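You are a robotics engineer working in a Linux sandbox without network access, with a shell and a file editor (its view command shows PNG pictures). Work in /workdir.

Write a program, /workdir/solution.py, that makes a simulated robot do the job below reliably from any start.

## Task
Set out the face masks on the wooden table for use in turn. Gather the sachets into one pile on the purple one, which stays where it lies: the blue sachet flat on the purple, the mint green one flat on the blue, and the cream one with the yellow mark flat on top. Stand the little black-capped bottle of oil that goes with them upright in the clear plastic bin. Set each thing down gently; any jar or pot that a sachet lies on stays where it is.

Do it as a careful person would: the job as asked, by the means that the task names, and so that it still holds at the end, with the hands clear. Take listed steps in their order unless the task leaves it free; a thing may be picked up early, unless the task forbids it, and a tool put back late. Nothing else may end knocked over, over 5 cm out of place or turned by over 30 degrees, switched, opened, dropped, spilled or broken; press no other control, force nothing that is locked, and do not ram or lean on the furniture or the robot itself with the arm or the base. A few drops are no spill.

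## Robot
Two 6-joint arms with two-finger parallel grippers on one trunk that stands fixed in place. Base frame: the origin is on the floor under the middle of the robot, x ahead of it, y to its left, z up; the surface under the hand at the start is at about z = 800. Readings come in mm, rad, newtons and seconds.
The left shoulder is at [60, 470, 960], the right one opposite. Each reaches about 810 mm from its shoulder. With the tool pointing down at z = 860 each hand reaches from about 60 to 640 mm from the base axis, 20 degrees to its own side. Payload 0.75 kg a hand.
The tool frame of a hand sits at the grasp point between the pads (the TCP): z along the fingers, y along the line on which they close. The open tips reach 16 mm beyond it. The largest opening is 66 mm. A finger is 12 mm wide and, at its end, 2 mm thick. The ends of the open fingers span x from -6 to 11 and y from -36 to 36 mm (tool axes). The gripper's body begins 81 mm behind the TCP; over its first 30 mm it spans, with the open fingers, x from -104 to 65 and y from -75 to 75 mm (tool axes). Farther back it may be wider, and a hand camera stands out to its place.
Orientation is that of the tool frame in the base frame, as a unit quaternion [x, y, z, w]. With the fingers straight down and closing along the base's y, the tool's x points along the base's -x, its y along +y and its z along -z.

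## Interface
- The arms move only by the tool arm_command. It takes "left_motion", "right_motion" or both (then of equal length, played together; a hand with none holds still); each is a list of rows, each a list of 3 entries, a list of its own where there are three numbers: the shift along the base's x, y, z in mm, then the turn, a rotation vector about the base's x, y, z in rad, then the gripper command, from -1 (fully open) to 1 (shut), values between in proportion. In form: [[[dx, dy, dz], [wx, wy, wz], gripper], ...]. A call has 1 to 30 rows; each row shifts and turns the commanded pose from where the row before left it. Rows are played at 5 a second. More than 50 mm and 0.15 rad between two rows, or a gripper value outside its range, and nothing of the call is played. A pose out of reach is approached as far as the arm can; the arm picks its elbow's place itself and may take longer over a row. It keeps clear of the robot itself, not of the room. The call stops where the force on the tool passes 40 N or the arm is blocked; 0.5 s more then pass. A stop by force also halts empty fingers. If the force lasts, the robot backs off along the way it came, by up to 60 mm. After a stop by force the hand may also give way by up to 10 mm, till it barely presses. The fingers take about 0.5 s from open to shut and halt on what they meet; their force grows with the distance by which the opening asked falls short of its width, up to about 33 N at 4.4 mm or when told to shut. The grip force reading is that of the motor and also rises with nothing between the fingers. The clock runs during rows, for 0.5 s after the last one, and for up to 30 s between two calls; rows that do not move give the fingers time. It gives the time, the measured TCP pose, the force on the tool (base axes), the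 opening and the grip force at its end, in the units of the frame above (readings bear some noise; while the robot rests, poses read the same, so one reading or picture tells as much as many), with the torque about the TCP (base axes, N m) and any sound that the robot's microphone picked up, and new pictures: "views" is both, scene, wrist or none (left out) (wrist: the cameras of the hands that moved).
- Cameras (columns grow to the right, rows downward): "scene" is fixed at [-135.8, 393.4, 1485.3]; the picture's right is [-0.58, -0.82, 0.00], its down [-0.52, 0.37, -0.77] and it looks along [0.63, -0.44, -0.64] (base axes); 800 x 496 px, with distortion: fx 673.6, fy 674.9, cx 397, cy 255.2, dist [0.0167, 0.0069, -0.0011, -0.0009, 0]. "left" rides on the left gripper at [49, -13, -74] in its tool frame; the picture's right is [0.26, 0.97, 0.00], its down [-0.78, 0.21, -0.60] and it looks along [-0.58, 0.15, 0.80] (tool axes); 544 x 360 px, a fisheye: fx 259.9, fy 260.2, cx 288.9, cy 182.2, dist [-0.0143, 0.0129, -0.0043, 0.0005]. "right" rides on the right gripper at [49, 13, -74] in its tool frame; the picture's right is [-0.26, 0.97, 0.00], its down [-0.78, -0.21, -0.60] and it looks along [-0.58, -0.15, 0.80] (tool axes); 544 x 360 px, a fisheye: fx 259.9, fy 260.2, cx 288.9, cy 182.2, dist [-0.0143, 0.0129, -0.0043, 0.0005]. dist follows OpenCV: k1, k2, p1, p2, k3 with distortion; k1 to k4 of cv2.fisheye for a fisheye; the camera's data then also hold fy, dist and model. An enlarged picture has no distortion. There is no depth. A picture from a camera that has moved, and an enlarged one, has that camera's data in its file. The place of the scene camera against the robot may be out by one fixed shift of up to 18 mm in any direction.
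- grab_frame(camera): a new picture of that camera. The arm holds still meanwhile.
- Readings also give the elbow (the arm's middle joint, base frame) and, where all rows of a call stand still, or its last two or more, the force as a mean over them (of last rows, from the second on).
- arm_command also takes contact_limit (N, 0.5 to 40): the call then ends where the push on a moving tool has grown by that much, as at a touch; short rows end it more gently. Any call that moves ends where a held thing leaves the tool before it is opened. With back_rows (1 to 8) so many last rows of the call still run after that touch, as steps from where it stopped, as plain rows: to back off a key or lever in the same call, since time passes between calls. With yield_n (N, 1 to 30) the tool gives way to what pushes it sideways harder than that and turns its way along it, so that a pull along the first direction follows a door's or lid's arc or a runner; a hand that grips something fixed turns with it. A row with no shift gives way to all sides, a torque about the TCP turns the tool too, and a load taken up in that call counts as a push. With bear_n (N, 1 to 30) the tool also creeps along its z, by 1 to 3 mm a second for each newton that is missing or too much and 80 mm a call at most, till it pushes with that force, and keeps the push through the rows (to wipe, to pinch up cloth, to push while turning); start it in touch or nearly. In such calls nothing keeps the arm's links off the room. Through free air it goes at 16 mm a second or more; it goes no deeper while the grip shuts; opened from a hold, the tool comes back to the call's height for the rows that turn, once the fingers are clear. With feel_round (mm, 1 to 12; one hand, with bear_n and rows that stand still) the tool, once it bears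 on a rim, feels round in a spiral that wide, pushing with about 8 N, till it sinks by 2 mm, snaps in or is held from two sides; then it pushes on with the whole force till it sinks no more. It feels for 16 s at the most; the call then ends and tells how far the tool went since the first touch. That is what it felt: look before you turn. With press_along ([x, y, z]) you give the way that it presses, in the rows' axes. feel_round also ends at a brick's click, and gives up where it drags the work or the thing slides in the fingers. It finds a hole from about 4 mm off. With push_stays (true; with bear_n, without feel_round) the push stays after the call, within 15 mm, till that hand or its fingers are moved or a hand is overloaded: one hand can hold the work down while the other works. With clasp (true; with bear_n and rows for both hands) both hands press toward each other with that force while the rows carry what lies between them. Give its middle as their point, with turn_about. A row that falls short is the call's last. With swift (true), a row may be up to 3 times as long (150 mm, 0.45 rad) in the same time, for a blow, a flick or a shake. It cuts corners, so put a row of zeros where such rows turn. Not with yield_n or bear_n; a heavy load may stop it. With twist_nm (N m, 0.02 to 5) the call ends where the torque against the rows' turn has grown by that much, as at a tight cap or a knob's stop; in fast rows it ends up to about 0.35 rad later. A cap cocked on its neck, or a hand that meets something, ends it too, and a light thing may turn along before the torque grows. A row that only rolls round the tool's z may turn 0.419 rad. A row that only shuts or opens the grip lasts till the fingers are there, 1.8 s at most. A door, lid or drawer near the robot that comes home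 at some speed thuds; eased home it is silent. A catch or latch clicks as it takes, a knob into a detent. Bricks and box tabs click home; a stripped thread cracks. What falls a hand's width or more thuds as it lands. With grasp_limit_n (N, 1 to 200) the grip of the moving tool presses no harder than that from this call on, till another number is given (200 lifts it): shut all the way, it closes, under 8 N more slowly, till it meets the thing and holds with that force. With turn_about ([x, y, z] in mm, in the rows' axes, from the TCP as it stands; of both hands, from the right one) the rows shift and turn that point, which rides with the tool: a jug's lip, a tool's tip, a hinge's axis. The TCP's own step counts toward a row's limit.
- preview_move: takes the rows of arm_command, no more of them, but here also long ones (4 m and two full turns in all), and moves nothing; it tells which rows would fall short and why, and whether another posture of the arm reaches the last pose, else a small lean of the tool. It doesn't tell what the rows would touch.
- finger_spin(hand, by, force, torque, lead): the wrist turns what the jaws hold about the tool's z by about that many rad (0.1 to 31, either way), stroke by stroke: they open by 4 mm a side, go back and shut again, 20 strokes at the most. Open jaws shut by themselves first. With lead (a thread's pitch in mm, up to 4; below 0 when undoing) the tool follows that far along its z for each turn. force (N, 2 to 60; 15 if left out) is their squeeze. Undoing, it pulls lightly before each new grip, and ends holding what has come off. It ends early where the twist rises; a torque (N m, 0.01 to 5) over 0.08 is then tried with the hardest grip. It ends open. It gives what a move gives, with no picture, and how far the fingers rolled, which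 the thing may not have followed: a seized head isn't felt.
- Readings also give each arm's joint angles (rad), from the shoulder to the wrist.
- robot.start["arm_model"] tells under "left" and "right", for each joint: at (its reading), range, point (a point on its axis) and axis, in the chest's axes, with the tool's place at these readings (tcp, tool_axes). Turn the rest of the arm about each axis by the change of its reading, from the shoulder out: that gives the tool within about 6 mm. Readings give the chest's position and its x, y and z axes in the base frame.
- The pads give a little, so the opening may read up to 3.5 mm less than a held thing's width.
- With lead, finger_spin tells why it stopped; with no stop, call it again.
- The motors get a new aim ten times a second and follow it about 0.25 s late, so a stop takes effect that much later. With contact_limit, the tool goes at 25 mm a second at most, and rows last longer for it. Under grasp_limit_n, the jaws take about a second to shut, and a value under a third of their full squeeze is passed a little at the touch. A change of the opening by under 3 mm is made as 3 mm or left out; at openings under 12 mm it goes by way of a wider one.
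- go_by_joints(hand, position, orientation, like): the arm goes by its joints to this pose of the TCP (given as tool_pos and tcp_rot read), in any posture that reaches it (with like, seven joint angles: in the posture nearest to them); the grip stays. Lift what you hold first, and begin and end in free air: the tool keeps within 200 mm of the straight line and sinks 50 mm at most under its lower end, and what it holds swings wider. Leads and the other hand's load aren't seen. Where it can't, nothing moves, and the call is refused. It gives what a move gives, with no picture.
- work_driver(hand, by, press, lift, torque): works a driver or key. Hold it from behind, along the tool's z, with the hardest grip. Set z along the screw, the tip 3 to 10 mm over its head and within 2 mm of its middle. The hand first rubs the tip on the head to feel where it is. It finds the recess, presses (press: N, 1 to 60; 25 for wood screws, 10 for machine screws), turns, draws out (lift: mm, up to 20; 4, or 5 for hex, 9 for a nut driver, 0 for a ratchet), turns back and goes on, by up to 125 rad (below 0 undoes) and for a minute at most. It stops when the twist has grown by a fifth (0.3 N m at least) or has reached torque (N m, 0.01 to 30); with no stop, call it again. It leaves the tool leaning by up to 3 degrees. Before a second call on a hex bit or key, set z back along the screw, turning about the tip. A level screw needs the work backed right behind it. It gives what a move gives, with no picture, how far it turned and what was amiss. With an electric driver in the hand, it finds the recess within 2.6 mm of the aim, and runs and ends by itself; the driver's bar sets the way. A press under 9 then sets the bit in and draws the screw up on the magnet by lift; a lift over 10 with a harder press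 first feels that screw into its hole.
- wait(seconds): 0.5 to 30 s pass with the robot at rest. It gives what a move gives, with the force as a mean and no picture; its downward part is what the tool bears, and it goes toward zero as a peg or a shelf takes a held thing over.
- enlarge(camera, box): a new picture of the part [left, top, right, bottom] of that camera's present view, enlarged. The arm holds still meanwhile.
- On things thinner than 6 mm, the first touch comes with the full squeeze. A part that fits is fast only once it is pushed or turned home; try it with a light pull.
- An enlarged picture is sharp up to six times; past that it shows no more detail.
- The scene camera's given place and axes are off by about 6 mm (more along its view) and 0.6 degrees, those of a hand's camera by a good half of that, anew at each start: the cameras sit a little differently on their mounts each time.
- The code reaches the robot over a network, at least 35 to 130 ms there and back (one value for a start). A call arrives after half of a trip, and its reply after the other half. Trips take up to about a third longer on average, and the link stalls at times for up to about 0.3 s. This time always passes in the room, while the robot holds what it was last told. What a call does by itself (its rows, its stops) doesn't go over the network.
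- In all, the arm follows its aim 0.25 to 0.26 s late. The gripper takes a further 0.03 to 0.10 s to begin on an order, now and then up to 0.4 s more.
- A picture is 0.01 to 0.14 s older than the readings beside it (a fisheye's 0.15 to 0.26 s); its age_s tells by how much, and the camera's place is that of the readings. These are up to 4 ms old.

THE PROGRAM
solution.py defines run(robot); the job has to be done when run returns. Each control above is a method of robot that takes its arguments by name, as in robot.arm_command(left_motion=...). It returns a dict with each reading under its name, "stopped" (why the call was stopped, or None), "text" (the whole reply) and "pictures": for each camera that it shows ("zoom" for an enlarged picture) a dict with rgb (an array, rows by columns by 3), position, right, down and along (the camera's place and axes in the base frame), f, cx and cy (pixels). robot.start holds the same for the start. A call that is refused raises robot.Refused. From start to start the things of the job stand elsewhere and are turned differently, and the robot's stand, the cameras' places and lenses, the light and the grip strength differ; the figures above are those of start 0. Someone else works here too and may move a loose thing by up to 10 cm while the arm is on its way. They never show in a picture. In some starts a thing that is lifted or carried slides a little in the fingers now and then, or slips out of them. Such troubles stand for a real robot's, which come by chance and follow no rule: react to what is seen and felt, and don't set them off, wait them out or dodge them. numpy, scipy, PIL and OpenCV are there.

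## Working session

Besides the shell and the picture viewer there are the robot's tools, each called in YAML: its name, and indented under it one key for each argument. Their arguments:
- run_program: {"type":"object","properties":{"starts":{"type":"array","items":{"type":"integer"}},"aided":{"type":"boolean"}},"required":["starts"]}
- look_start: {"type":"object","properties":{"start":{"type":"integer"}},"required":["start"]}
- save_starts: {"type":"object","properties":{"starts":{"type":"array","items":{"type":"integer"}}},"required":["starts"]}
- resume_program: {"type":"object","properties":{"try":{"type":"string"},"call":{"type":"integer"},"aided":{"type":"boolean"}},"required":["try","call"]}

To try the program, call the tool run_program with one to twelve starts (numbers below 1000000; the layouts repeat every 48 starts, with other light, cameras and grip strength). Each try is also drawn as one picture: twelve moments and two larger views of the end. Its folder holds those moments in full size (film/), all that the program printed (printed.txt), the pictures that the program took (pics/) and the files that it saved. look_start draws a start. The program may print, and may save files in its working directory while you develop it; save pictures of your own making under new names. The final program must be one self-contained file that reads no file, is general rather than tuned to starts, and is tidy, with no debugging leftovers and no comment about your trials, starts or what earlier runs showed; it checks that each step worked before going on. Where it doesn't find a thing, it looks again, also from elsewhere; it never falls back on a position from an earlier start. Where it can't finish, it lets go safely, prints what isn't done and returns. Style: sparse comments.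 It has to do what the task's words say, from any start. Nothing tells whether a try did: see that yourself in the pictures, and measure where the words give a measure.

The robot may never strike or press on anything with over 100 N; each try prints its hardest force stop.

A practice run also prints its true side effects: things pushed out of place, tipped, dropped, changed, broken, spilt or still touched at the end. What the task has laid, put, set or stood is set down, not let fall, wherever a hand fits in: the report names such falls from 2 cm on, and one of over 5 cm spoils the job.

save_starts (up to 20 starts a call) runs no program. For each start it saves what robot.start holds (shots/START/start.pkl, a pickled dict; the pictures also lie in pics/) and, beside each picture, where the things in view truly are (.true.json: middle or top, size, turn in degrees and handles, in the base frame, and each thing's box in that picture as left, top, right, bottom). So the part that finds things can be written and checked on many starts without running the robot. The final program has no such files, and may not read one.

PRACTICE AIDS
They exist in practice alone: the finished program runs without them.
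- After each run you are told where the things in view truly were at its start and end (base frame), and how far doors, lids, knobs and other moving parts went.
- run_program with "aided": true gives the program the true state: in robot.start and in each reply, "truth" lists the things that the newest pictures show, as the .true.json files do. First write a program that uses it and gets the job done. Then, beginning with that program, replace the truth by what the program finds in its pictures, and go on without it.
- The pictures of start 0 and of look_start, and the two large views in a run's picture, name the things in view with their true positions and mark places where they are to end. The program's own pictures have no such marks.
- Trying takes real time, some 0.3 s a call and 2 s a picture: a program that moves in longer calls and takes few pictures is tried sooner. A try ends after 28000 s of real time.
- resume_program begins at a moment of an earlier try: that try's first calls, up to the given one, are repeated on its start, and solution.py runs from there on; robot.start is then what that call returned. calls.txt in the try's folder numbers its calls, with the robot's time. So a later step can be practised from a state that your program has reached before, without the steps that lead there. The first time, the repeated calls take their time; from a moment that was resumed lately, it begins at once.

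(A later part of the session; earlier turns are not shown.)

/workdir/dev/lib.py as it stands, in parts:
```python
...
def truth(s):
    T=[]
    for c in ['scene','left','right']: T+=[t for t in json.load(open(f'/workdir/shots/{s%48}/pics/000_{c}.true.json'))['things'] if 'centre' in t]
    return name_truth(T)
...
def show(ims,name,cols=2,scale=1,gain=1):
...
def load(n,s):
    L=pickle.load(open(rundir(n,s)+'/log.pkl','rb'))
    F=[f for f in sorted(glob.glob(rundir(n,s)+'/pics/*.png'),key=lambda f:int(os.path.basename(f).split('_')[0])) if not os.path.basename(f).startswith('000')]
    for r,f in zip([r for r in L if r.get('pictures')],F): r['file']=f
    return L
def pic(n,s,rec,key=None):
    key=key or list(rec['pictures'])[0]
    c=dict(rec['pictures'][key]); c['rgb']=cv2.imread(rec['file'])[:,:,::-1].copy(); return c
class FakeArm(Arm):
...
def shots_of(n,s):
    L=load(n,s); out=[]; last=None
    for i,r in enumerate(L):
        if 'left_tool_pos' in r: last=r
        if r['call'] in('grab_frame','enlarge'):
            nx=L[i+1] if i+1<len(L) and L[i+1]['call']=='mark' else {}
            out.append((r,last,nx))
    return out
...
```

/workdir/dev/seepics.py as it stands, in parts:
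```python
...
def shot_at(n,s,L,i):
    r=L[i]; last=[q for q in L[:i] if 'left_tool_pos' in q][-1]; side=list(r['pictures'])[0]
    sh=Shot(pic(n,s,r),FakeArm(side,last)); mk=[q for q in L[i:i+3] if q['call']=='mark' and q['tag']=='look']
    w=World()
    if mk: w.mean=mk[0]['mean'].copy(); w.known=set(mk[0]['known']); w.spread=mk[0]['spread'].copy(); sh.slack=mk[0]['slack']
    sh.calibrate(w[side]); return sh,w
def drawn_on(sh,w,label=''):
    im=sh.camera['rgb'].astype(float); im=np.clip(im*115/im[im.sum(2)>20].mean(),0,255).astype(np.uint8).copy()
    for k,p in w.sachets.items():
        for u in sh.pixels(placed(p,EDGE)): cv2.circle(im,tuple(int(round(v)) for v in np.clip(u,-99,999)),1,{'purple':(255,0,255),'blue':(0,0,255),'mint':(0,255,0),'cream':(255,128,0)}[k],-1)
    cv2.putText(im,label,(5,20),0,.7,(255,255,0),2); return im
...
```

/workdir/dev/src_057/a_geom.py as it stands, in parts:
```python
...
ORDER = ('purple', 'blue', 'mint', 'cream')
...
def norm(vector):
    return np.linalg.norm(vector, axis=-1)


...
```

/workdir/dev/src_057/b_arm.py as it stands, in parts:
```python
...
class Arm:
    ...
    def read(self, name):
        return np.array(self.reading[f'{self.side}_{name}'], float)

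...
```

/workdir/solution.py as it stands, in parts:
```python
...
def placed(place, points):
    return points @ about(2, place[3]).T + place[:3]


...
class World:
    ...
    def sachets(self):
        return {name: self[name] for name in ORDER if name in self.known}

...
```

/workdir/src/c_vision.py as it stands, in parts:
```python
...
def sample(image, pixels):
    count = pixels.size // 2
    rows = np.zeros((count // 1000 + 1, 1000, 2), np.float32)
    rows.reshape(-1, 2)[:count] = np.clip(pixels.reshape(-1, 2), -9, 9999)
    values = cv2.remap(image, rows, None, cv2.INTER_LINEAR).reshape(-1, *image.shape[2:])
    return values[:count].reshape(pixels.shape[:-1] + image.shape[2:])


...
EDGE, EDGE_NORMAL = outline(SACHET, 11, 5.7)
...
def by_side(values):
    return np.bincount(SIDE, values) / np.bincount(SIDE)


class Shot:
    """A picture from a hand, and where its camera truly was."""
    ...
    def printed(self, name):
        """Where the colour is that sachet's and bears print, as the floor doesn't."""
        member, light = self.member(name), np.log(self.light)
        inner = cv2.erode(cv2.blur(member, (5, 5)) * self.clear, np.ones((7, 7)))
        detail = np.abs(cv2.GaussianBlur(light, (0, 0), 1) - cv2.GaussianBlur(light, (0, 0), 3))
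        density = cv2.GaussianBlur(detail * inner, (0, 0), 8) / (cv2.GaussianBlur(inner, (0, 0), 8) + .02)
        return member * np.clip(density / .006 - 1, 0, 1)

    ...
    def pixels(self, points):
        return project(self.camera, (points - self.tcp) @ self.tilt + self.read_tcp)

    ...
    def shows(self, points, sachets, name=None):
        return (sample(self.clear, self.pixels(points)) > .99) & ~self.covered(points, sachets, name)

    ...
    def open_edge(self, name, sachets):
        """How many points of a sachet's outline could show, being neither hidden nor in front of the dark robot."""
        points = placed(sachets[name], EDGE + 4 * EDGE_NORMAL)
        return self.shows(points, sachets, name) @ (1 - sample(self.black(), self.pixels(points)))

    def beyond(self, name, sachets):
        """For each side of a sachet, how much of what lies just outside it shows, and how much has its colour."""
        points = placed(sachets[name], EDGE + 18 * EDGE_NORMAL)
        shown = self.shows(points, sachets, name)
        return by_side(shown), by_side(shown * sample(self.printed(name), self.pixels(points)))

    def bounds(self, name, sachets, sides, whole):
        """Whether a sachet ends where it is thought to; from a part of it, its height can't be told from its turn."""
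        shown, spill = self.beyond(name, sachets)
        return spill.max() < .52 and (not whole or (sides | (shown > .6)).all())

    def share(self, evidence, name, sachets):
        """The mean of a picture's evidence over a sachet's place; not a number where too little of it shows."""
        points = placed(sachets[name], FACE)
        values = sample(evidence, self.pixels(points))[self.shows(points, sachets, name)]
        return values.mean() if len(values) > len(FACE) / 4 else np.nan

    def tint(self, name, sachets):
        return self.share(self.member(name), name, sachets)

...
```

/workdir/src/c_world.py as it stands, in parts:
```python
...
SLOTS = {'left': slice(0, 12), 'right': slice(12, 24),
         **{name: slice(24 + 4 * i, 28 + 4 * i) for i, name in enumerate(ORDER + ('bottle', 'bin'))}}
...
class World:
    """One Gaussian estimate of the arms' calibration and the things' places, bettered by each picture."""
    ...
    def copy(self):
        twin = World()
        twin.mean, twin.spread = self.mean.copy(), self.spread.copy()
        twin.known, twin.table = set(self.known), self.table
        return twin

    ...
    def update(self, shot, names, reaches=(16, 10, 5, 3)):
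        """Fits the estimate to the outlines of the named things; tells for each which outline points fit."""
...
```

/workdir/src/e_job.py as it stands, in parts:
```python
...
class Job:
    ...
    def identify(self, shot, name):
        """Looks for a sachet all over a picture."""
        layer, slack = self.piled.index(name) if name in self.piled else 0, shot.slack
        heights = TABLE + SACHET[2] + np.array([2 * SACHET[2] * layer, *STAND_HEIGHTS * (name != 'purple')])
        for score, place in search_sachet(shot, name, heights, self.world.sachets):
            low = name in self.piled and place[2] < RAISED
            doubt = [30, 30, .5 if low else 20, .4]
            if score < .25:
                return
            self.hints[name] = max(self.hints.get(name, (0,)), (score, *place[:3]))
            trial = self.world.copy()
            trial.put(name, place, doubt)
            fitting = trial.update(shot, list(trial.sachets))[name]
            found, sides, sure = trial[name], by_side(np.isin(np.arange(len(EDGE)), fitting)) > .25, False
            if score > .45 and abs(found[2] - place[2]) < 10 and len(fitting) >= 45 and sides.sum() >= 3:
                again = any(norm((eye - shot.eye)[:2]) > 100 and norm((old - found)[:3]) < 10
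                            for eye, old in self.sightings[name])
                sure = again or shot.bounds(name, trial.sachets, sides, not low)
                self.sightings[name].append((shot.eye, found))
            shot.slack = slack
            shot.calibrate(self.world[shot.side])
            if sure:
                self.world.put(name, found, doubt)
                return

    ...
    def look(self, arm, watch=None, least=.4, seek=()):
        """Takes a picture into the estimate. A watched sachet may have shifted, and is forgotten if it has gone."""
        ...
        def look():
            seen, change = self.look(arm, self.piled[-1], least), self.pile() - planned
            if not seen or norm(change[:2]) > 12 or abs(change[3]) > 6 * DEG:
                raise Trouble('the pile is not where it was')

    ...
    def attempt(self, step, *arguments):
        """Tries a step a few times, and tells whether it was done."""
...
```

```bash
cd /workdir && cat > dev/survey_err.py <<'E'
exec(open('/workdir/dev/lib.py').read())
tot=0
for d in sorted(os.listdir('runs')):
    n=int(d[:3])
    if n<int(sys.argv[1]) or not os.path.exists(f'runs/{d}/log.pkl'): continue
    s=int(d.split('start')[1].split('_')[0]) if d.split('start')[1].split('_')[0].isdigit() else None
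    try: L=pickle.load(open(f'runs/{d}/log.pkl','rb')); T=truth(s)
    except Exception as e: continue
    M=[]
    for r in L:
        if r['call']=='mark' and r['tag']=='pick': break
        if r['call']=='mark' and r['tag']=='look':
            if r['kw'].get('watch'): break
            M.append(r)
    if not M or not M[0]['kw'].get('seek'): continue
    m=[r for r in M if r['kw'].get('seek')][-1]; tot+=1
    E={k:(m['mean'][SLOTS[k]]-T[k])[:3] for k in ORDER if k in m['known'] and k in T}
    if not E: continue
    med=np.median(list(E.values()),0); bad={k:(e-med).round().tolist() for k,e in E.items() if norm(e-med)>12}
    if bad or len(E)<4: print(d,len(M),len(E),bad)
print(tot)
E
python dev/survey_err.py 30; sed -n '/^OVERVIEW/,/^class Job/p' src/e_job.py; grep -n "def viewpoints" -A22 src/*.py | cut -d- -f3-; sed -n '/def solids/,/def bottle_lost/p' src/e_job.py
```

```text
030_start11 5 4 {'cream': [-1.0, 22.0, 1.0]}
032_start11 5 4 {'cream': [-1.0, 21.0, 0.0]}
035_start203 5 4 {'cream': [-1.0, 22.0, 0.0]}
036_start214 6 4 {'blue': [10.0, 0.0, -46.0]}
056_start5047 9 4 {'cream': [-13.0, 3.0, 3.0]}
057_start5047 139 4 {'cream': [-13.0, 3.0, 3.0]}
060_start308 6 4 {'blue': [12.0, 17.0, -49.0]}
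065_start451 9 4 {'cream': [-20.0, -12.0, 45.0]}
065_start452 6 4 {'blue': [-48.0, -98.0, -98.0]}
170
OVERVIEW = ((400, 220), (570, 170), (420, -10), (380, -150), (510, -170))
WIDER = ((300, 80), (640, 20), (330, 340), (560, 350), (330, -280), (720, 200), (450, 480), (470, -320))
TRIES, KEPT_SHOTS = 4, 12
RAISED = TABLE + 30


class Job:
src/d_plan.py:387:def viewpoints(side, target, distance):
    """The cost, side and joint angles of postures in which a hand's camera has the target in clear view."""
    hold, found = Hold(side, 0), []
    for pitch, aside, farther in product((88, 76, 64, 52), (0, 35, -35), (0, 50, 100)):
        point = waypoint(np.zeros(3), bearing(side, target) + aside * DEG, pitch * DEG, 66)
        axes = poses(hold, point)[1]
        sight = axes @ [-.22, 0, .975]
        point[:3] = target - sight * (distance + farther) - axes @ [49, -13 * OUTWARD[side], -74 - TIP]
        if point[2] > TABLE + 150:
            cost = way_cost(hold, point[None], ()) + (88 - pitch) / 6 + abs(aside) / 12 + farther / 20
            found.append((cost, side, inverse(side, *poses(hold, point))[0]))
    return [view for view in found if np.isfinite(view[0])]
    def solids(self, without=None):
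        world = self.world
        solids = [PLATFORM] + [stand for name, stand in self.stands.items() if name != without]
        for name, place in world.sachets.items():
            if name != without and (name not in self.piled or without == 'bottle'):
                solids += [slab(place), stand_under(place)]
        if 'bottle' in world.known and without != 'bottle':
            solids.append(cylinder(world['bottle'], BOTTLE_RADIUS, BOTTLE_HEIGHT))
        if 'bin' in world.known:
            solids.append(Solid(world['bin'], BIN, 16., without == 'bottle'))
        return solids

    def park(self, side):
        rest = waypoint([290, 540 * OUTWARD[side], 1090], 15 * DEG * OUTWARD[side], 80 * DEG, 66)
        self.arms[side].swing(inverse(side, *poses(Hold(side, 0), rest))[0], 66, self.solids())
        self.out.discard(side)

    def use(self, side):
        for other in self.out - {side}:
            self.park(other)
        self.out.add(side)
        return self.arms[side]

    def begin(self, hold, point):
        """Brings an empty hand to the raised first point of a way."""
        arm = self.use(hold.side)
        arm.swing(arm.solve(hold, point[None])[0], point[5], self.solids())
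        return arm

    def convey(self, point):
        """Brings the laden hand to a raised point."""
        hold = self.load.hold
        arm = self.arms[hold.side]
        arm.slack[:] = 0
        if not arm.anchored:
            arm.anchor()
        arm.go(hold, carry(hold, arm.point(hold), opened(point, arm.opening), self.solids())[1], 20)
        if self.bottle_lost():
            raise Trouble('the bottle has left the fingers')
        return arm

    def bottle_lost(self):
```

```bash
cd /workdir && python - <<'E'
exec(open('/workdir/dev/seepics.py').read().split("if __name__")[0])
ims=[]
for s,want,name in ((452,(12,16,19),'blue'),(451,(31,34,113),'cream')):
    L=load(65,s)
    for i,r in enumerate(L):
        if r.get('file') and r['n'] in want:
            sh,w=shot_at(65,s,L,i)
            if name not in w.known: w.known.add(name)
            f=w.copy().update(sh,list(w.sachets))[name]; sh,_=shot_at(65,s,L,i)
            shown,spill=sh.beyond(name,w.sachets)
            print(s,r['n'],len(f),by_side(np.isin(np.arange(len(EDGE)),f)).round(2),shown.round(1),spill.round(2),'tint %.2f'%sh.tint(name,w.sachets),'open',round(sh.open_edge(name,w.sachets)),len(EDGE))
            ims.append(drawn_on(sh,w,'%d:%d'%(s,r['n'])))
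show(ims,'a',cols=3,scale=.9)
E
```

```text
452 12 47 [0.35 0.   1.   1.  ] [0.6 0.7 1.  1. ] [0.   0.38 0.   0.  ] tint 0.92 open 33 82
452 16 0 [0. 0. 0. 0.] [0.  0.9 0.  0.7] [0.   0.21 0.   0.7 ] tint nan open 27 82
452 19 0 [0. 0. 0. 0.] [0. 0. 0. 0.] [0. 0. 0. 0.] tint nan open 0 82
451 31 46 [0.71 0.79 0.   0.88] [0.8 0.8 1.  1. ] [0.   0.   0.08 0.  ] tint 0.88 open 59 82
451 34 5 [0.   0.   0.   0.29] [1. 1. 1. 1.] [0.11 0.92 0.12 0.  ] tint 0.29 open 56 82
451 113 15 [0.88 0.   0.   0.  ] [1.  1.  0.7 0.1] [0.   0.12 0.67 0.  ] tint 0.53 open 38 82
```

View /workdir/view/a.png

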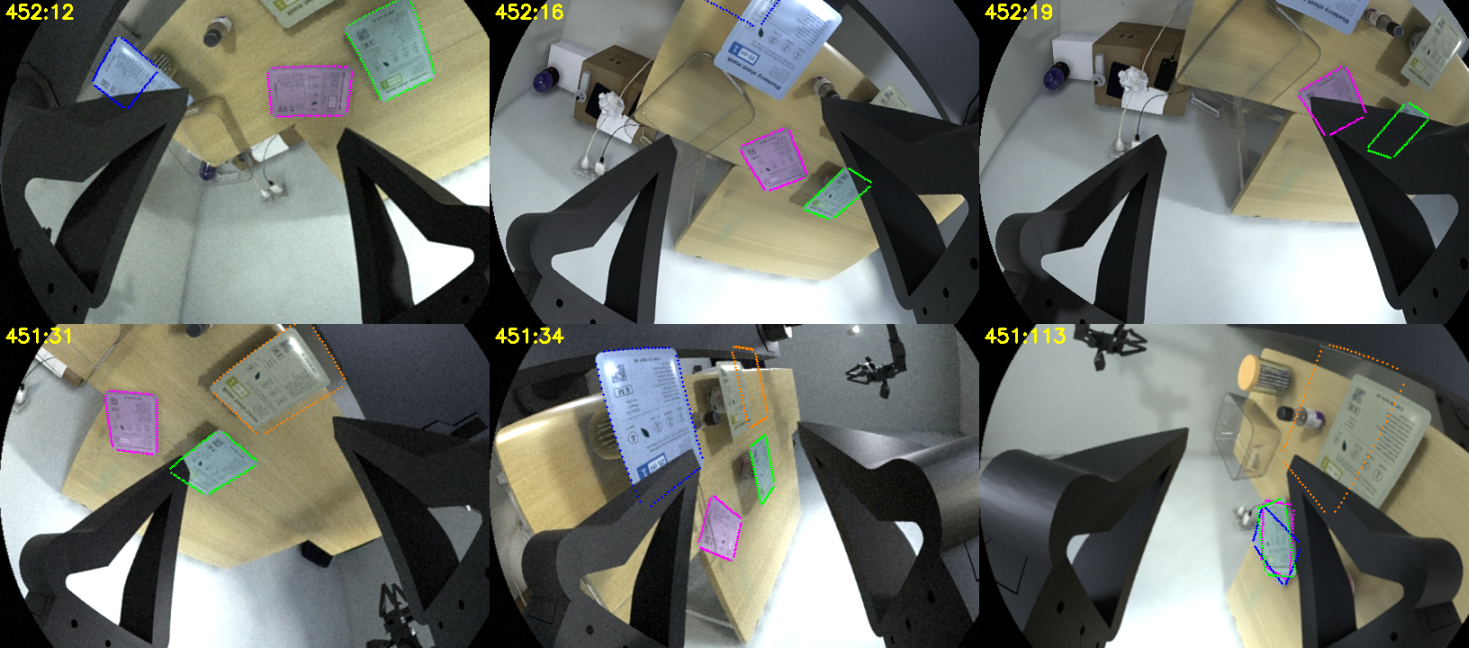

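```bash
cd /workdir && nproc && cat > dev/strict.py <<'E'
exec(open('/workdir/dev/lib.py').read())
from multiprocessing import Pool
cv2.setNumThreads(1)
loose=Shot.bounds
def strict(self,name,sachets,sides,whole): return self.beyond(name,sachets)[1].max()<.52 and (not whole or sides.all())
def one(d):
    n,s=int(d[:3]),int(d.split('start')[1]); T=truth(s); out=[]
    S=[]
    for r,last,nx in shots_of(n,s):
        if not nx.get('kw',{}).get('seek'): break
        S.append((r,last))
    if len(S)<5: return None
    for rule in (strict,):
        Shot.bounds=rule
        job=Job.__new__(Job); job.world,job.shots,job.hints,job.stands,job.piled,job.load=World(),[],{},{},['purple'],None
        job.sightings={k:[] for k in ORDER}; first={}; hues={'left':[],'right':[]}
        for r,last in S:
            sd=list(r['pictures'])[0]; arm=FakeArm(sd,last); arm.wood_hues=hues[sd]; arm.shoot=lambda: Shot(pic(n,s,r),arm)
            job.look(arm,seek=ORDER)
            for k in job.world.sachets: first.setdefault(k,len(job.shots))
        W=job.world.sachets; E={k:(W[k]-T[k])[:3] for k in W if k in T}; m=np.median(list(E.values()),0) if E else 0
        out.append((''.join(str(first.get(k,'-')) for k in ORDER),round(max([norm(e-m) for e in E.values()],default=0))))
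    return d,len(S),out
if __name__=='__main__':
    D={}
    for d in sorted(os.listdir('/workdir/runs')):
        if int(d[:3])>=36 and d.split('start')[1].isdigit() and os.path.exists('/workdir/runs/'+d+'/log.pkl'): D[d.split('start')[1]]=d
    def safe(d):
        try: return one(d)
        except Exception as e: return None
    with Pool(2) as p: R=[r for r in p.imap(safe,sorted(D.values())) if r]
    pickle.dump(R,open('/workdir/dev/strict.pkl','wb'))
    print(len(D),len(R),'missing per sachet',[sum(r[2][0][0][i]=='-' for r in R) for i in range(4)])
    print([(r[0],r[2][0]) for r in R if r[2][0][1]>12])
    print(' '.join('%s:%s'%(r[0].split('start')[1],r[2][0][0]) for r in R))
E
time OMP_NUM_THREADS=1 OPENBLAS_NUM_THREADS=1 timeout 570 python dev/strict.py
```

```text
2
74 71 missing per sachet [0, 10, 0, 8]
[]
210:1321 214:1-15 216:1-11 226:1321 230:1311 235:1321 240:1311 243:1316 248:1321 288:1311 311:1-1- 313:1411 314:1326 315:1311 318:2617 319:1718 323:261- 324:1318 325:1321 20:1715 26:1326 30:2718 35:2617 37:1321 27:1411 31:261- 32:1321 36:1318 39:161- 47:1617 165:1311 148:1321 190:1321 192:1311 202:1221 7:266- 25:1411 42:1326 45:1311 336:1311 338:1311 339:1316 340:1321 341:2615 342:1321 343:2-17 346:1221 344:1321 5077:1321 5081:1-15 5025:1411 5033:2-1- 5037:1311 5039:1618 5047:261- 5056:1311 5072:1321 5075:2617 211:2819 5088:1311 320:1321 405:1311 430:1321 308:2718 327:1-1- 337:1311 345:1411 377:1-15 429:1-11 451:1819 452:2-16
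real	7m2.536s
user	13m18.004s
sys	0m30.199s
```

```bash
cd /workdir && md5sum solution.py dev/final_058.py && cat src/[a-y]_*.py | md5sum && grep -n "beyond(\|bounds(" src/*.py && python - <<'E'
import pickle
R=pickle.load(open('/workdir/dev/strict.pkl','rb'))
print(len(R),sum('-' in r[2][0][0] for r in R),[(r[0].split('start')[1],int(r[0].split('start')[1])%48,r[1],r[2][0][0]) for r in R if '-' in r[2][0][0]])
E
cp -r src dev/src_058 && python - <<'E'
p='/workdir/src/c_vision.py'; s=open(p).read()
a=s.index("    def beyond(self"); b=s.index("    def share(self")
s=s[:a]+'''    def spill(self, name, sachets):
        """How much of what lies just outside a sachet has its colour, on the side with the most."""
        points = placed(sachets[name], EDGE + 18 * EDGE_NORMAL)
        return by_side(self.shows(points, sachets, name) * sample(self.printed(name), self.pixels(points))).max()

'''+s[b:]
open(p,'w').write(s)
p='/workdir/src/e_job.py'; s=open(p).read()
s=s.replace('''        """Looks for a sachet all over a picture."""''','''        """Looks for a sachet all over a picture. A part of its outline leaves its height in doubt till seen again."""''')
old="                sure = again or shot.bounds(name, trial.sachets, sides, not low)\n"
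assert old in s
s=s.replace(old,"                sure = again or (low or sides.all()) and shot.spill(name, trial.sachets) < .52\n")
open(p,'w').write(s)
E
cat > dev/only_survey.py <<'E'


def _do(self):
    self.attempt(self.survey)
    print({k[0]:self.world[k][:3].round().astype(int).tolist() for k in self.world.known})
    return []
Job.do=_do
E
diff -r dev/src_058 src; dev/mk.sh dev/spy.py dev/only_survey.py
```

```text
057ab91ab19d7754216eb4e8a4af6717  solution.py
057ab91ab19d7754216eb4e8a4af6717  dev/final_058.py
057ab91ab19d7754216eb4e8a4af6717  -
src/c_vision.py:186:    def beyond(self, name, sachets):
src/c_vision.py:192:    def bounds(self, name, sachets, sides, whole):
src/c_vision.py:194:        shown, spill = self.beyond(name, sachets)
src/e_job.py:83:                sure = again or shot.bounds(name, trial.sachets, sides, not low)
71 15 [('214', 22, 6, '1-15'), ('216', 24, 5, '1-11'), ('311', 23, 6, '1-1-'), ('323', 35, 7, '261-'), ('31', 31, 7, '261-'), ('39', 39, 6, '161-'), ('7', 7, 8, '266-'), ('343', 7, 8, '2-17'), ('5081', 41, 6, '1-15'), ('5033', 41, 6, '2-1-'), ('5047', 7, 9, '261-'), ('327', 39, 5, '1-1-'), ('377', 41, 6, '1-15'), ('429', 45, 5, '1-11'), ('452', 20, 6, '2-16')]
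diff -r dev/src_058/c_vision.py src/c_vision.py
186,187c186,187
<     def beyond(self, name, sachets):
<         """For each side of a sachet, how much of what lies just outside it shows, and how much has its colour."""
---
>     def spill(self, name, sachets):
>         """How much of what lies just outside a sachet has its colour, on the side with the most."""
189,195c189
<         shown = self.shows(points, sachets, name)
<         return by_side(shown), by_side(shown * sample(self.printed(name), self.pixels(points)))
< 
<     def bounds(self, name, sachets, sides, whole):
<         """Whether a sachet ends where it is thought to; from a part of it, its height can't be told from its turn."""
<         shown, spill = self.beyond(name, sachets)
<         return spill.max() < .52 and (not whole or (sides | (shown > .6)).all())
---
>         return by_side(self.shows(points, sachets, name) * sample(self.printed(name), self.pixels(points))).max()
diff -r dev/src_058/e_job.py src/e_job.py
67c67
<         """Looks for a sachet all over a picture."""
---
>         """Looks for a sachet all over a picture. A part of its outline leaves its height in doubt till seen again."""
83c83
<                 sure = again or shot.bounds(name, trial.sachets, sides, not low)
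---
>                 sure = again or (low or sides.all()) and shot.spill(name, trial.sachets) < .52
```

run_program:
  starts: [311,323,39,7,5033,5047,327,452]
  aided: true

```text
start 311: the program ran to its end; ended at 56 s after 29 calls; force stops 0; side effects: none; picture: runs/066_start311/film.png
truly, at the start (base frame, mm): oil dropper bottle middle [348.0, -10.0, 840.0], turned -90.0 degrees; clear organiser bin top [519.0, -202.0, 803.0], turned 160.0 degrees; face mask sachet middle [318.0, -150.0, 897.0], turned -90.0 degrees; face mask sachet middle [577.0, 31.0, 802.0], turned -48.0 degrees; face mask sachet middle [528.0, 200.0, 855.0], turned -90.0 degrees; face mask sachet middle [328.0, 130.0, 855.0], turned -90.0 degrees; cotton bud pot middle [318.0, -150.0, 847.0], turned -90.0 degrees; lid middle [348.0, -10.0, 874.0], turned -90.0 degrees; clay mask jar middle [328.0, 130.0, 825.0], turned -90.0 degrees; face cream jar middle [528.0, 200.0, 825.0], turned -90.0 degrees; clear organiser bin middle [519.0, -202.0, 837.0], turned 160.0 degrees
truly, at the end (base frame, mm): oil dropper bottle middle [348.0, -10.0, 840.0], turned -90.0 degrees; clear organiser bin top [519.0, -202.0, 803.0], turned 160.0 degrees; face mask sachet middle [318.0, -150.0, 897.0], turned -90.0 degrees; face mask sachet middle [577.0, 31.0, 802.0], turned -48.0 degrees; face mask sachet middle [528.0, 200.0, 855.0], turned -90.0 degrees; face mask sachet middle [328.0, 130.0, 855.0], turned -90.0 degrees; lid middle [348.0, -10.0, 874.0], turned -90.0 degrees; clay mask jar middle [328.0, 130.0, 825.0], turned -90.0 degrees; face cream jar middle [528.0, 200.0, 825.0], turned -90.0 degrees; cotton bud pot middle [318.0, -150.0, 847.0], turned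 -90.0 degrees
views 8{'b': [350, -12, 800], 'c': [329, 130, 857], 'p': [582, 31, 802], 'm': [529, 202, 855]}
Done: the sachets are piled and the bottle stands in the bin.
M204

start 323: the program ran to its end; ended at 74 s after 38 calls; force stops 0; side effects: none; picture: runs/066_start323/film.png
truly, at the start (base frame, mm): oil dropper bottle middle [283.0, -10.0, 840.0], turned -90.0 degrees; clear organiser bin top [419.0, -242.0, 803.0], turned 93.0 degrees; face mask sachet middle [253.0, -150.0, 897.0], turned -90.0 degrees; face mask sachet middle [476.0, -7.0, 802.0], turned -95.0 degrees; face mask sachet middle [463.0, 200.0, 855.0], turned -90.0 degrees; face mask sachet middle [263.0, 130.0, 855.0], turned -90.0 degrees; clay mask jar middle [263.0, 130.0, 825.0], turned -90.0 degrees; lid middle [283.0, -10.0, 874.0], turned -90.0 degrees; face cream jar middle [463.0, 200.0, 825.0], turned -90.0 degrees; cotton bud pot middle [253.0, -150.0, 847.0], turned -90.0 degrees; clear organiser bin middle [419.0, -242.0, 837.0], turned 93.0 degrees
truly, at the end (base frame, mm): oil dropper bottle middle [283.0, -10.0, 840.0], turned -90.0 degrees; clear organiser bin top [419.0, -242.0, 803.0], turned 93.0 degrees; face mask sachet middle [253.0, -150.0, 897.0], turned -90.0 degrees; face mask sachet middle [476.0, -7.0, 802.0], turned -95.0 degrees; face mask sachet middle [463.0, 200.0, 855.0], turned -90.0 degrees; face mask sachet middle [263.0, 130.0, 855.0], turned -90.0 degrees; clay mask jar middle [263.0, 130.0, 825.0], turned -90.0 degrees; lid middle [283.0, -10.0, 874.0], turned -90.0 degrees; clear organiser bin middle [419.0, -242.0, 837.0], turned 93.0 degrees
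views 11{'b': [256, -153, 898], 'm': [465, 202, 855], 'c': [261, 132, 862], 'p': [479, -8, 802]}
Done: the sachets are piled and the bottle stands in the bin.
M235

start 39: the program ran to its end; ended at 54 s after 26 calls; force stops 0; side effects: none; picture: runs/066_start39/film.png
truly, at the start (base frame, mm): oil dropper bottle middle [348.0, -10.0, 840.0], turned -90.0 degrees; clear organiser bin top [517.0, -160.0, 803.0], turned -95.0 degrees; face mask sachet middle [318.0, -150.0, 897.0], turned -90.0 degrees; face mask sachet middle [556.0, 58.0, 802.0], turned 127.0 degrees; face mask sachet middle [528.0, 200.0, 855.0], turned -90.0 degrees; face mask sachet middle [328.0, 130.0, 855.0], turned -90.0 degrees; cotton bud pot middle [318.0, -150.0, 847.0], turned -90.0 degrees; lid middle [348.0, -10.0, 874.0], turned -90.0 degrees; clear organiser bin middle [517.0, -160.0, 837.0], turned -95.0 degrees; clay mask jar middle [328.0, 130.0, 825.0], turned -90.0 degrees; face cream jar middle [528.0, 200.0, 825.0], turned -90.0 degrees
truly, at the end (base frame, mm): oil dropper bottle middle [348.0, -10.0, 840.0], turned -90.0 degrees; clear organiser bin top [517.0, -160.0, 803.0], turned -95.0 degrees; face mask sachet middle [318.0, -150.0, 897.0], turned -90.0 degrees; face mask sachet middle [556.0, 58.0, 802.0], turned 127.0 degrees; face mask sachet middle [528.0, 200.0, 855.0], turned -90.0 degrees; face mask sachet middle [328.0, 130.0, 855.0], turned -90.0 degrees; lid middle [348.0, -10.0, 874.0], turned -90.0 degrees; clay mask jar middle [328.0, 130.0, 825.0], turned -90.0 degrees; face cream jar middle [528.0, 200.0, 825.0], turned -90.0 degrees; cotton bud pot middle [318.0, -150.0, 847.0], turned -90.0 degrees
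views 7{'m': [533, 196, 856], 'b': [522, -170, 838], 'p': [562, 52, 802], 'c': [331, 127, 860]}
Done: the sachets are piled and the bottle stands in the bin.
M194

start 7: the program ran to its end; ended at 60 s after 29 calls; force stops 0; side effects: none; picture: runs/066_start7/film.png
truly, at the start (base frame, mm): oil dropper bottle middle [284.0, -60.0, 840.0], turned -90.0 degrees; clear organiser bin top [432.0, -244.0, 803.0], turned -65.0 degrees; face mask sachet middle [254.0, -200.0, 897.0], turned -90.0 degrees; face mask sachet middle [414.0, -50.0, 802.0], turned 0.0 degrees; face mask sachet middle [464.0, 150.0, 855.0], turned -90.0 degrees; face mask sachet middle [264.0, 80.0, 855.0], turned -90.0 degrees; lid middle [264.0, 80.0, 848.0], turned -90.0 degrees; clay mask jar middle [264.0, 80.0, 825.0], turned -90.0 degrees; lid middle [464.0, 150.0, 848.0], turned -90.0 degrees; lid middle [284.0, -60.0, 874.0], turned -90.0 degrees; face cream jar middle [464.0, 150.0, 825.0], turned -90.0 degrees; clear organiser bin middle [432.0, -244.0, 837.0], turned -65.0 degrees; cotton bud pot middle [254.0, -200.0, 847.0], turned -90.0 degrees
truly, at the end (base frame, mm): oil dropper bottle middle [284.0, -60.0, 840.0], turned -90.0 degrees; clear organiser bin top [432.0, -244.0, 803.0], turned -65.0 degrees; face mask sachet middle [254.0, -200.0, 897.0], turned -90.0 degrees; face mask sachet middle [414.0, -50.0, 802.0], turned 0.0 degrees; face mask sachet middle [464.0, 150.0, 855.0], turned -90.0 degrees; face mask sachet middle [264.0, 80.0, 855.0], turned -90.0 degrees; lid middle [264.0, 80.0, 848.0], turned -90.0 degrees; clay mask jar middle [264.0, 80.0, 825.0], turned -90.0 degrees; lid middle [284.0, -60.0, 874.0], turned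 -90.0 degrees; lid middle [464.0, 150.0, 848.0], turned -90.0 degrees; face cream jar middle [464.0, 150.0, 825.0], turned -90.0 degrees; cotton bud pot middle [254.0, -200.0, 847.0], turned -90.0 degrees; clear organiser bin middle [432.0, -244.0, 837.0], turned -65.0 degrees
views 8{'c': [280, 72, 862], 'b': [266, -214, 899], 'm': [484, 136, 858], 'p': [432, -67, 802]}
Done: the sachets are piled and the bottle stands in the bin.
M202

start 5033: the program ran to its end; ended at 54 s after 28 calls; force stops 0; side effects: none; picture: runs/066_start5033/film.png
truly, at the start (base frame, mm): oil dropper bottle middle [383.0, -60.0, 840.0], turned -90.0 degrees; clear organiser bin top [526.0, -259.0, 803.0], turned -158.0 degrees; face mask sachet middle [353.0, -200.0, 897.0], turned -90.0 degrees; face mask sachet middle [586.0, -9.0, 802.0], turned -142.0 degrees; face mask sachet middle [563.0, 150.0, 855.0], turned -90.0 degrees; face mask sachet middle [363.0, 80.0, 855.0], turned -90.0 degrees; lid middle [383.0, -60.0, 874.0], turned -90.0 degrees; cotton bud pot middle [353.0, -200.0, 847.0], turned -90.0 degrees; clear organiser bin middle [526.0, -259.0, 837.0], turned -158.0 degrees
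truly, at the end (base frame, mm): oil dropper bottle middle [383.0, -60.0, 840.0], turned -90.0 degrees; clear organiser bin top [526.0, -259.0, 803.0], turned -158.0 degrees; face mask sachet middle [353.0, -200.0, 897.0], turned -90.0 degrees; face mask sachet middle [586.0, -9.0, 802.0], turned -142.0 degrees; face mask sachet middle [563.0, 150.0, 855.0], turned -90.0 degrees; face mask sachet middle [363.0, 80.0, 855.0], turned -90.0 degrees; lid middle [383.0, -60.0, 874.0], turned -90.0 degrees; cotton bud pot middle [353.0, -200.0, 847.0], turned -90.0 degrees; clear organiser bin middle [526.0, -259.0, 837.0], turned -158.0 degrees
truly, parts that move: dial turns from 0 (shut) to 355 (open) degrees: 0 at the start, 0 to 0 on the way, 0 at the end
views 8{'b': [357, -202, 900], 'm': [569, 150, 856], 'c': [367, 78, 858], 'p': [593, -9, 802]}
Done: the sachets are piled and the bottle stands in the bin.
M203

start 5047: the program ran to its end; ended at 71 s after 35 calls; force stops 0; side effects: none; picture: runs/066_start5047/film.png
truly, at the start (base frame, mm): oil dropper bottle middle [284.0, -60.0, 840.0], turned -90.0 degrees; clear organiser bin top [432.0, -244.0, 803.0], turned -65.0 degrees; face mask sachet middle [254.0, -200.0, 897.0], turned -90.0 degrees; face mask sachet middle [414.0, -50.0, 802.0], turned 0.0 degrees; face mask sachet middle [464.0, 150.0, 855.0], turned -90.0 degrees; face mask sachet middle [264.0, 80.0, 855.0], turned -90.0 degrees; lid middle [284.0, -60.0, 874.0], turned -90.0 degrees; face cream jar middle [464.0, 150.0, 825.0], turned -90.0 degrees; cotton bud pot middle [254.0, -200.0, 847.0], turned -90.0 degrees; clear organiser bin middle [432.0, -244.0, 837.0], turned -65.0 degrees
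truly, at the end (base frame, mm): oil dropper bottle middle [284.0, -60.0, 840.0], turned -90.0 degrees; clear organiser bin top [432.0, -244.0, 803.0], turned -65.0 degrees; face mask sachet middle [254.0, -200.0, 897.0], turned -90.0 degrees; face mask sachet middle [414.0, -50.0, 802.0], turned 0.0 degrees; face mask sachet middle [464.0, 150.0, 855.0], turned -90.0 degrees; face mask sachet middle [264.0, 80.0, 855.0], turned -90.0 degrees; lid middle [284.0, -60.0, 874.0], turned -90.0 degrees; cotton bud pot middle [254.0, -200.0, 847.0], turned -90.0 degrees; clear organiser bin middle [432.0, -244.0, 837.0], turned -65.0 degrees
views 10{'m': [476, 147, 856], 'b': [261, -204, 900], 'c': [275, 81, 862], 'p': [425, -55, 802]}
Done: the sachets are piled and the bottle stands in the bin.
M224

start 327: the program ran to its end; ended at 55 s after 29 calls; force stops 0; side effects: none; picture: runs/066_start327/film.png
truly, at the start (base frame, mm): oil dropper bottle middle [348.0, -10.0, 840.0], turned -90.0 degrees; clear organiser bin top [517.0, -160.0, 803.0], turned -95.0 degrees; face mask sachet middle [318.0, -150.0, 897.0], turned -90.0 degrees; face mask sachet middle [556.0, 58.0, 802.0], turned 127.0 degrees; face mask sachet middle [528.0, 200.0, 855.0], turned -90.0 degrees; face mask sachet middle [328.0, 130.0, 855.0], turned -90.0 degrees; clay mask jar middle [328.0, 130.0, 825.0], turned -90.0 degrees; cotton bud pot middle [318.0, -150.0, 847.0], turned -90.0 degrees; lid middle [348.0, -10.0, 874.0], turned -90.0 degrees; face cream jar middle [528.0, 200.0, 825.0], turned -90.0 degrees; clear organiser bin middle [517.0, -160.0, 837.0], turned -95.0 degrees
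truly, at the end (base frame, mm): oil dropper bottle middle [348.0, -10.0, 840.0], turned -90.0 degrees; clear organiser bin top [517.0, -160.0, 803.0], turned -95.0 degrees; face mask sachet middle [318.0, -150.0, 897.0], turned -90.0 degrees; face mask sachet middle [556.0, 58.0, 802.0], turned 127.0 degrees; face mask sachet middle [528.0, 200.0, 855.0], turned -90.0 degrees; face mask sachet middle [328.0, 130.0, 855.0], turned -90.0 degrees; lid middle [348.0, -10.0, 874.0], turned -90.0 degrees; clay mask jar middle [328.0, 130.0, 825.0], turned -90.0 degrees; face cream jar middle [528.0, 200.0, 825.0], turned -90.0 degrees; cotton bud pot middle [318.0, -150.0, 847.0], turned -90.0 degrees
views 8{'b': [522, -168, 838], 'c': [332, 127, 858], 'p': [563, 53, 802], 'm': [533, 197, 856]}
Done: the sachets are piled and the bottle stands in the bin.
M203

start 452: the program ran to its end; ended at 52 s after 26 calls; force stops 0; side effects: none; picture: runs/066_start452/film.png
truly, at the start (base frame, mm): oil dropper bottle middle [344.0, -10.0, 840.0], turned -90.0 degrees; clear organiser bin top [506.0, -200.0, 803.0], turned 69.0 degrees; face mask sachet middle [314.0, -150.0, 897.0], turned -90.0 degrees; face mask sachet middle [546.0, 29.0, 802.0], turned -33.0 degrees; face mask sachet middle [524.0, 200.0, 855.0], turned -90.0 degrees; face mask sachet middle [324.0, 130.0, 855.0], turned -90.0 degrees; lid middle [324.0, 130.0, 848.0], turned -90.0 degrees; cotton bud pot middle [314.0, -150.0, 847.0], turned -90.0 degrees; lid middle [344.0, -10.0, 874.0], turned -90.0 degrees; clay mask jar middle [324.0, 130.0, 825.0], turned -90.0 degrees; lid middle [524.0, 200.0, 848.0], turned -90.0 degrees; clear organiser bin middle [506.0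, -200.0, 837.0], turned 69.0 degrees; face cream jar middle [524.0, 200.0, 825.0], turned -90.0 degrees
truly, at the end (base frame, mm): oil dropper bottle middle [344.0, -10.0, 840.0], turned -90.0 degrees; clear organiser bin top [506.0, -200.0, 803.0], turned 69.0 degrees; face mask sachet middle [314.0, -150.0, 897.0], turned -90.0 degrees; face mask sachet middle [546.0, 29.0, 802.0], turned -33.0 degrees; face mask sachet middle [524.0, 200.0, 855.0], turned -90.0 degrees; face mask sachet middle [324.0, 130.0, 855.0], turned -90.0 degrees; lid middle [324.0, 130.0, 848.0], turned -90.0 degrees; clay mask jar middle [324.0, 130.0, 825.0], turned -90.0 degrees; lid middle [344.0, -10.0, 874.0], turned -90.0 degrees; lid middle [524.0, 200.0, 848.0], turned -90.0 degrees; face cream jar middle [524.0, 200.0, 825.0], turned -90.0 degrees
views 7{'b': [340, -5, 800], 'm': [522, 208, 856], 'c': [321, 138, 858], 'p': [545, 36, 802]}
Done: the sachets are piled and the bottle stands in the bin.
M194
```

```bash
cd /workdir && cp dev/final_058.py solution.py && python dev/survey_err.py 66
```

```text
8
```

```bash
cd /workdir && cat src/[a-y]_*.py > solution.py && python -m py_compile solution.py && cp solution.py dev/final_067.py && awk 'length>120{print FILENAME": "FNR}' solution.py; diff dev/final_058.py solution.py | grep -c '^[<>]'; grep -nE "TAP|_spy|truth|pickle|open\(" solution.py; md5sum solution.py; for s in 461 462 463 465 466 467 468 469 470 471 472 475 476 480 481 482 483 484 485 486 487 499 500 503 515 519 521; do ls -d runs/*_start$s 2>/dev/null; done; echo checked
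```

```text
16
ac6fa048f1905d243825eea5c11930d0  solution.py
checked
```

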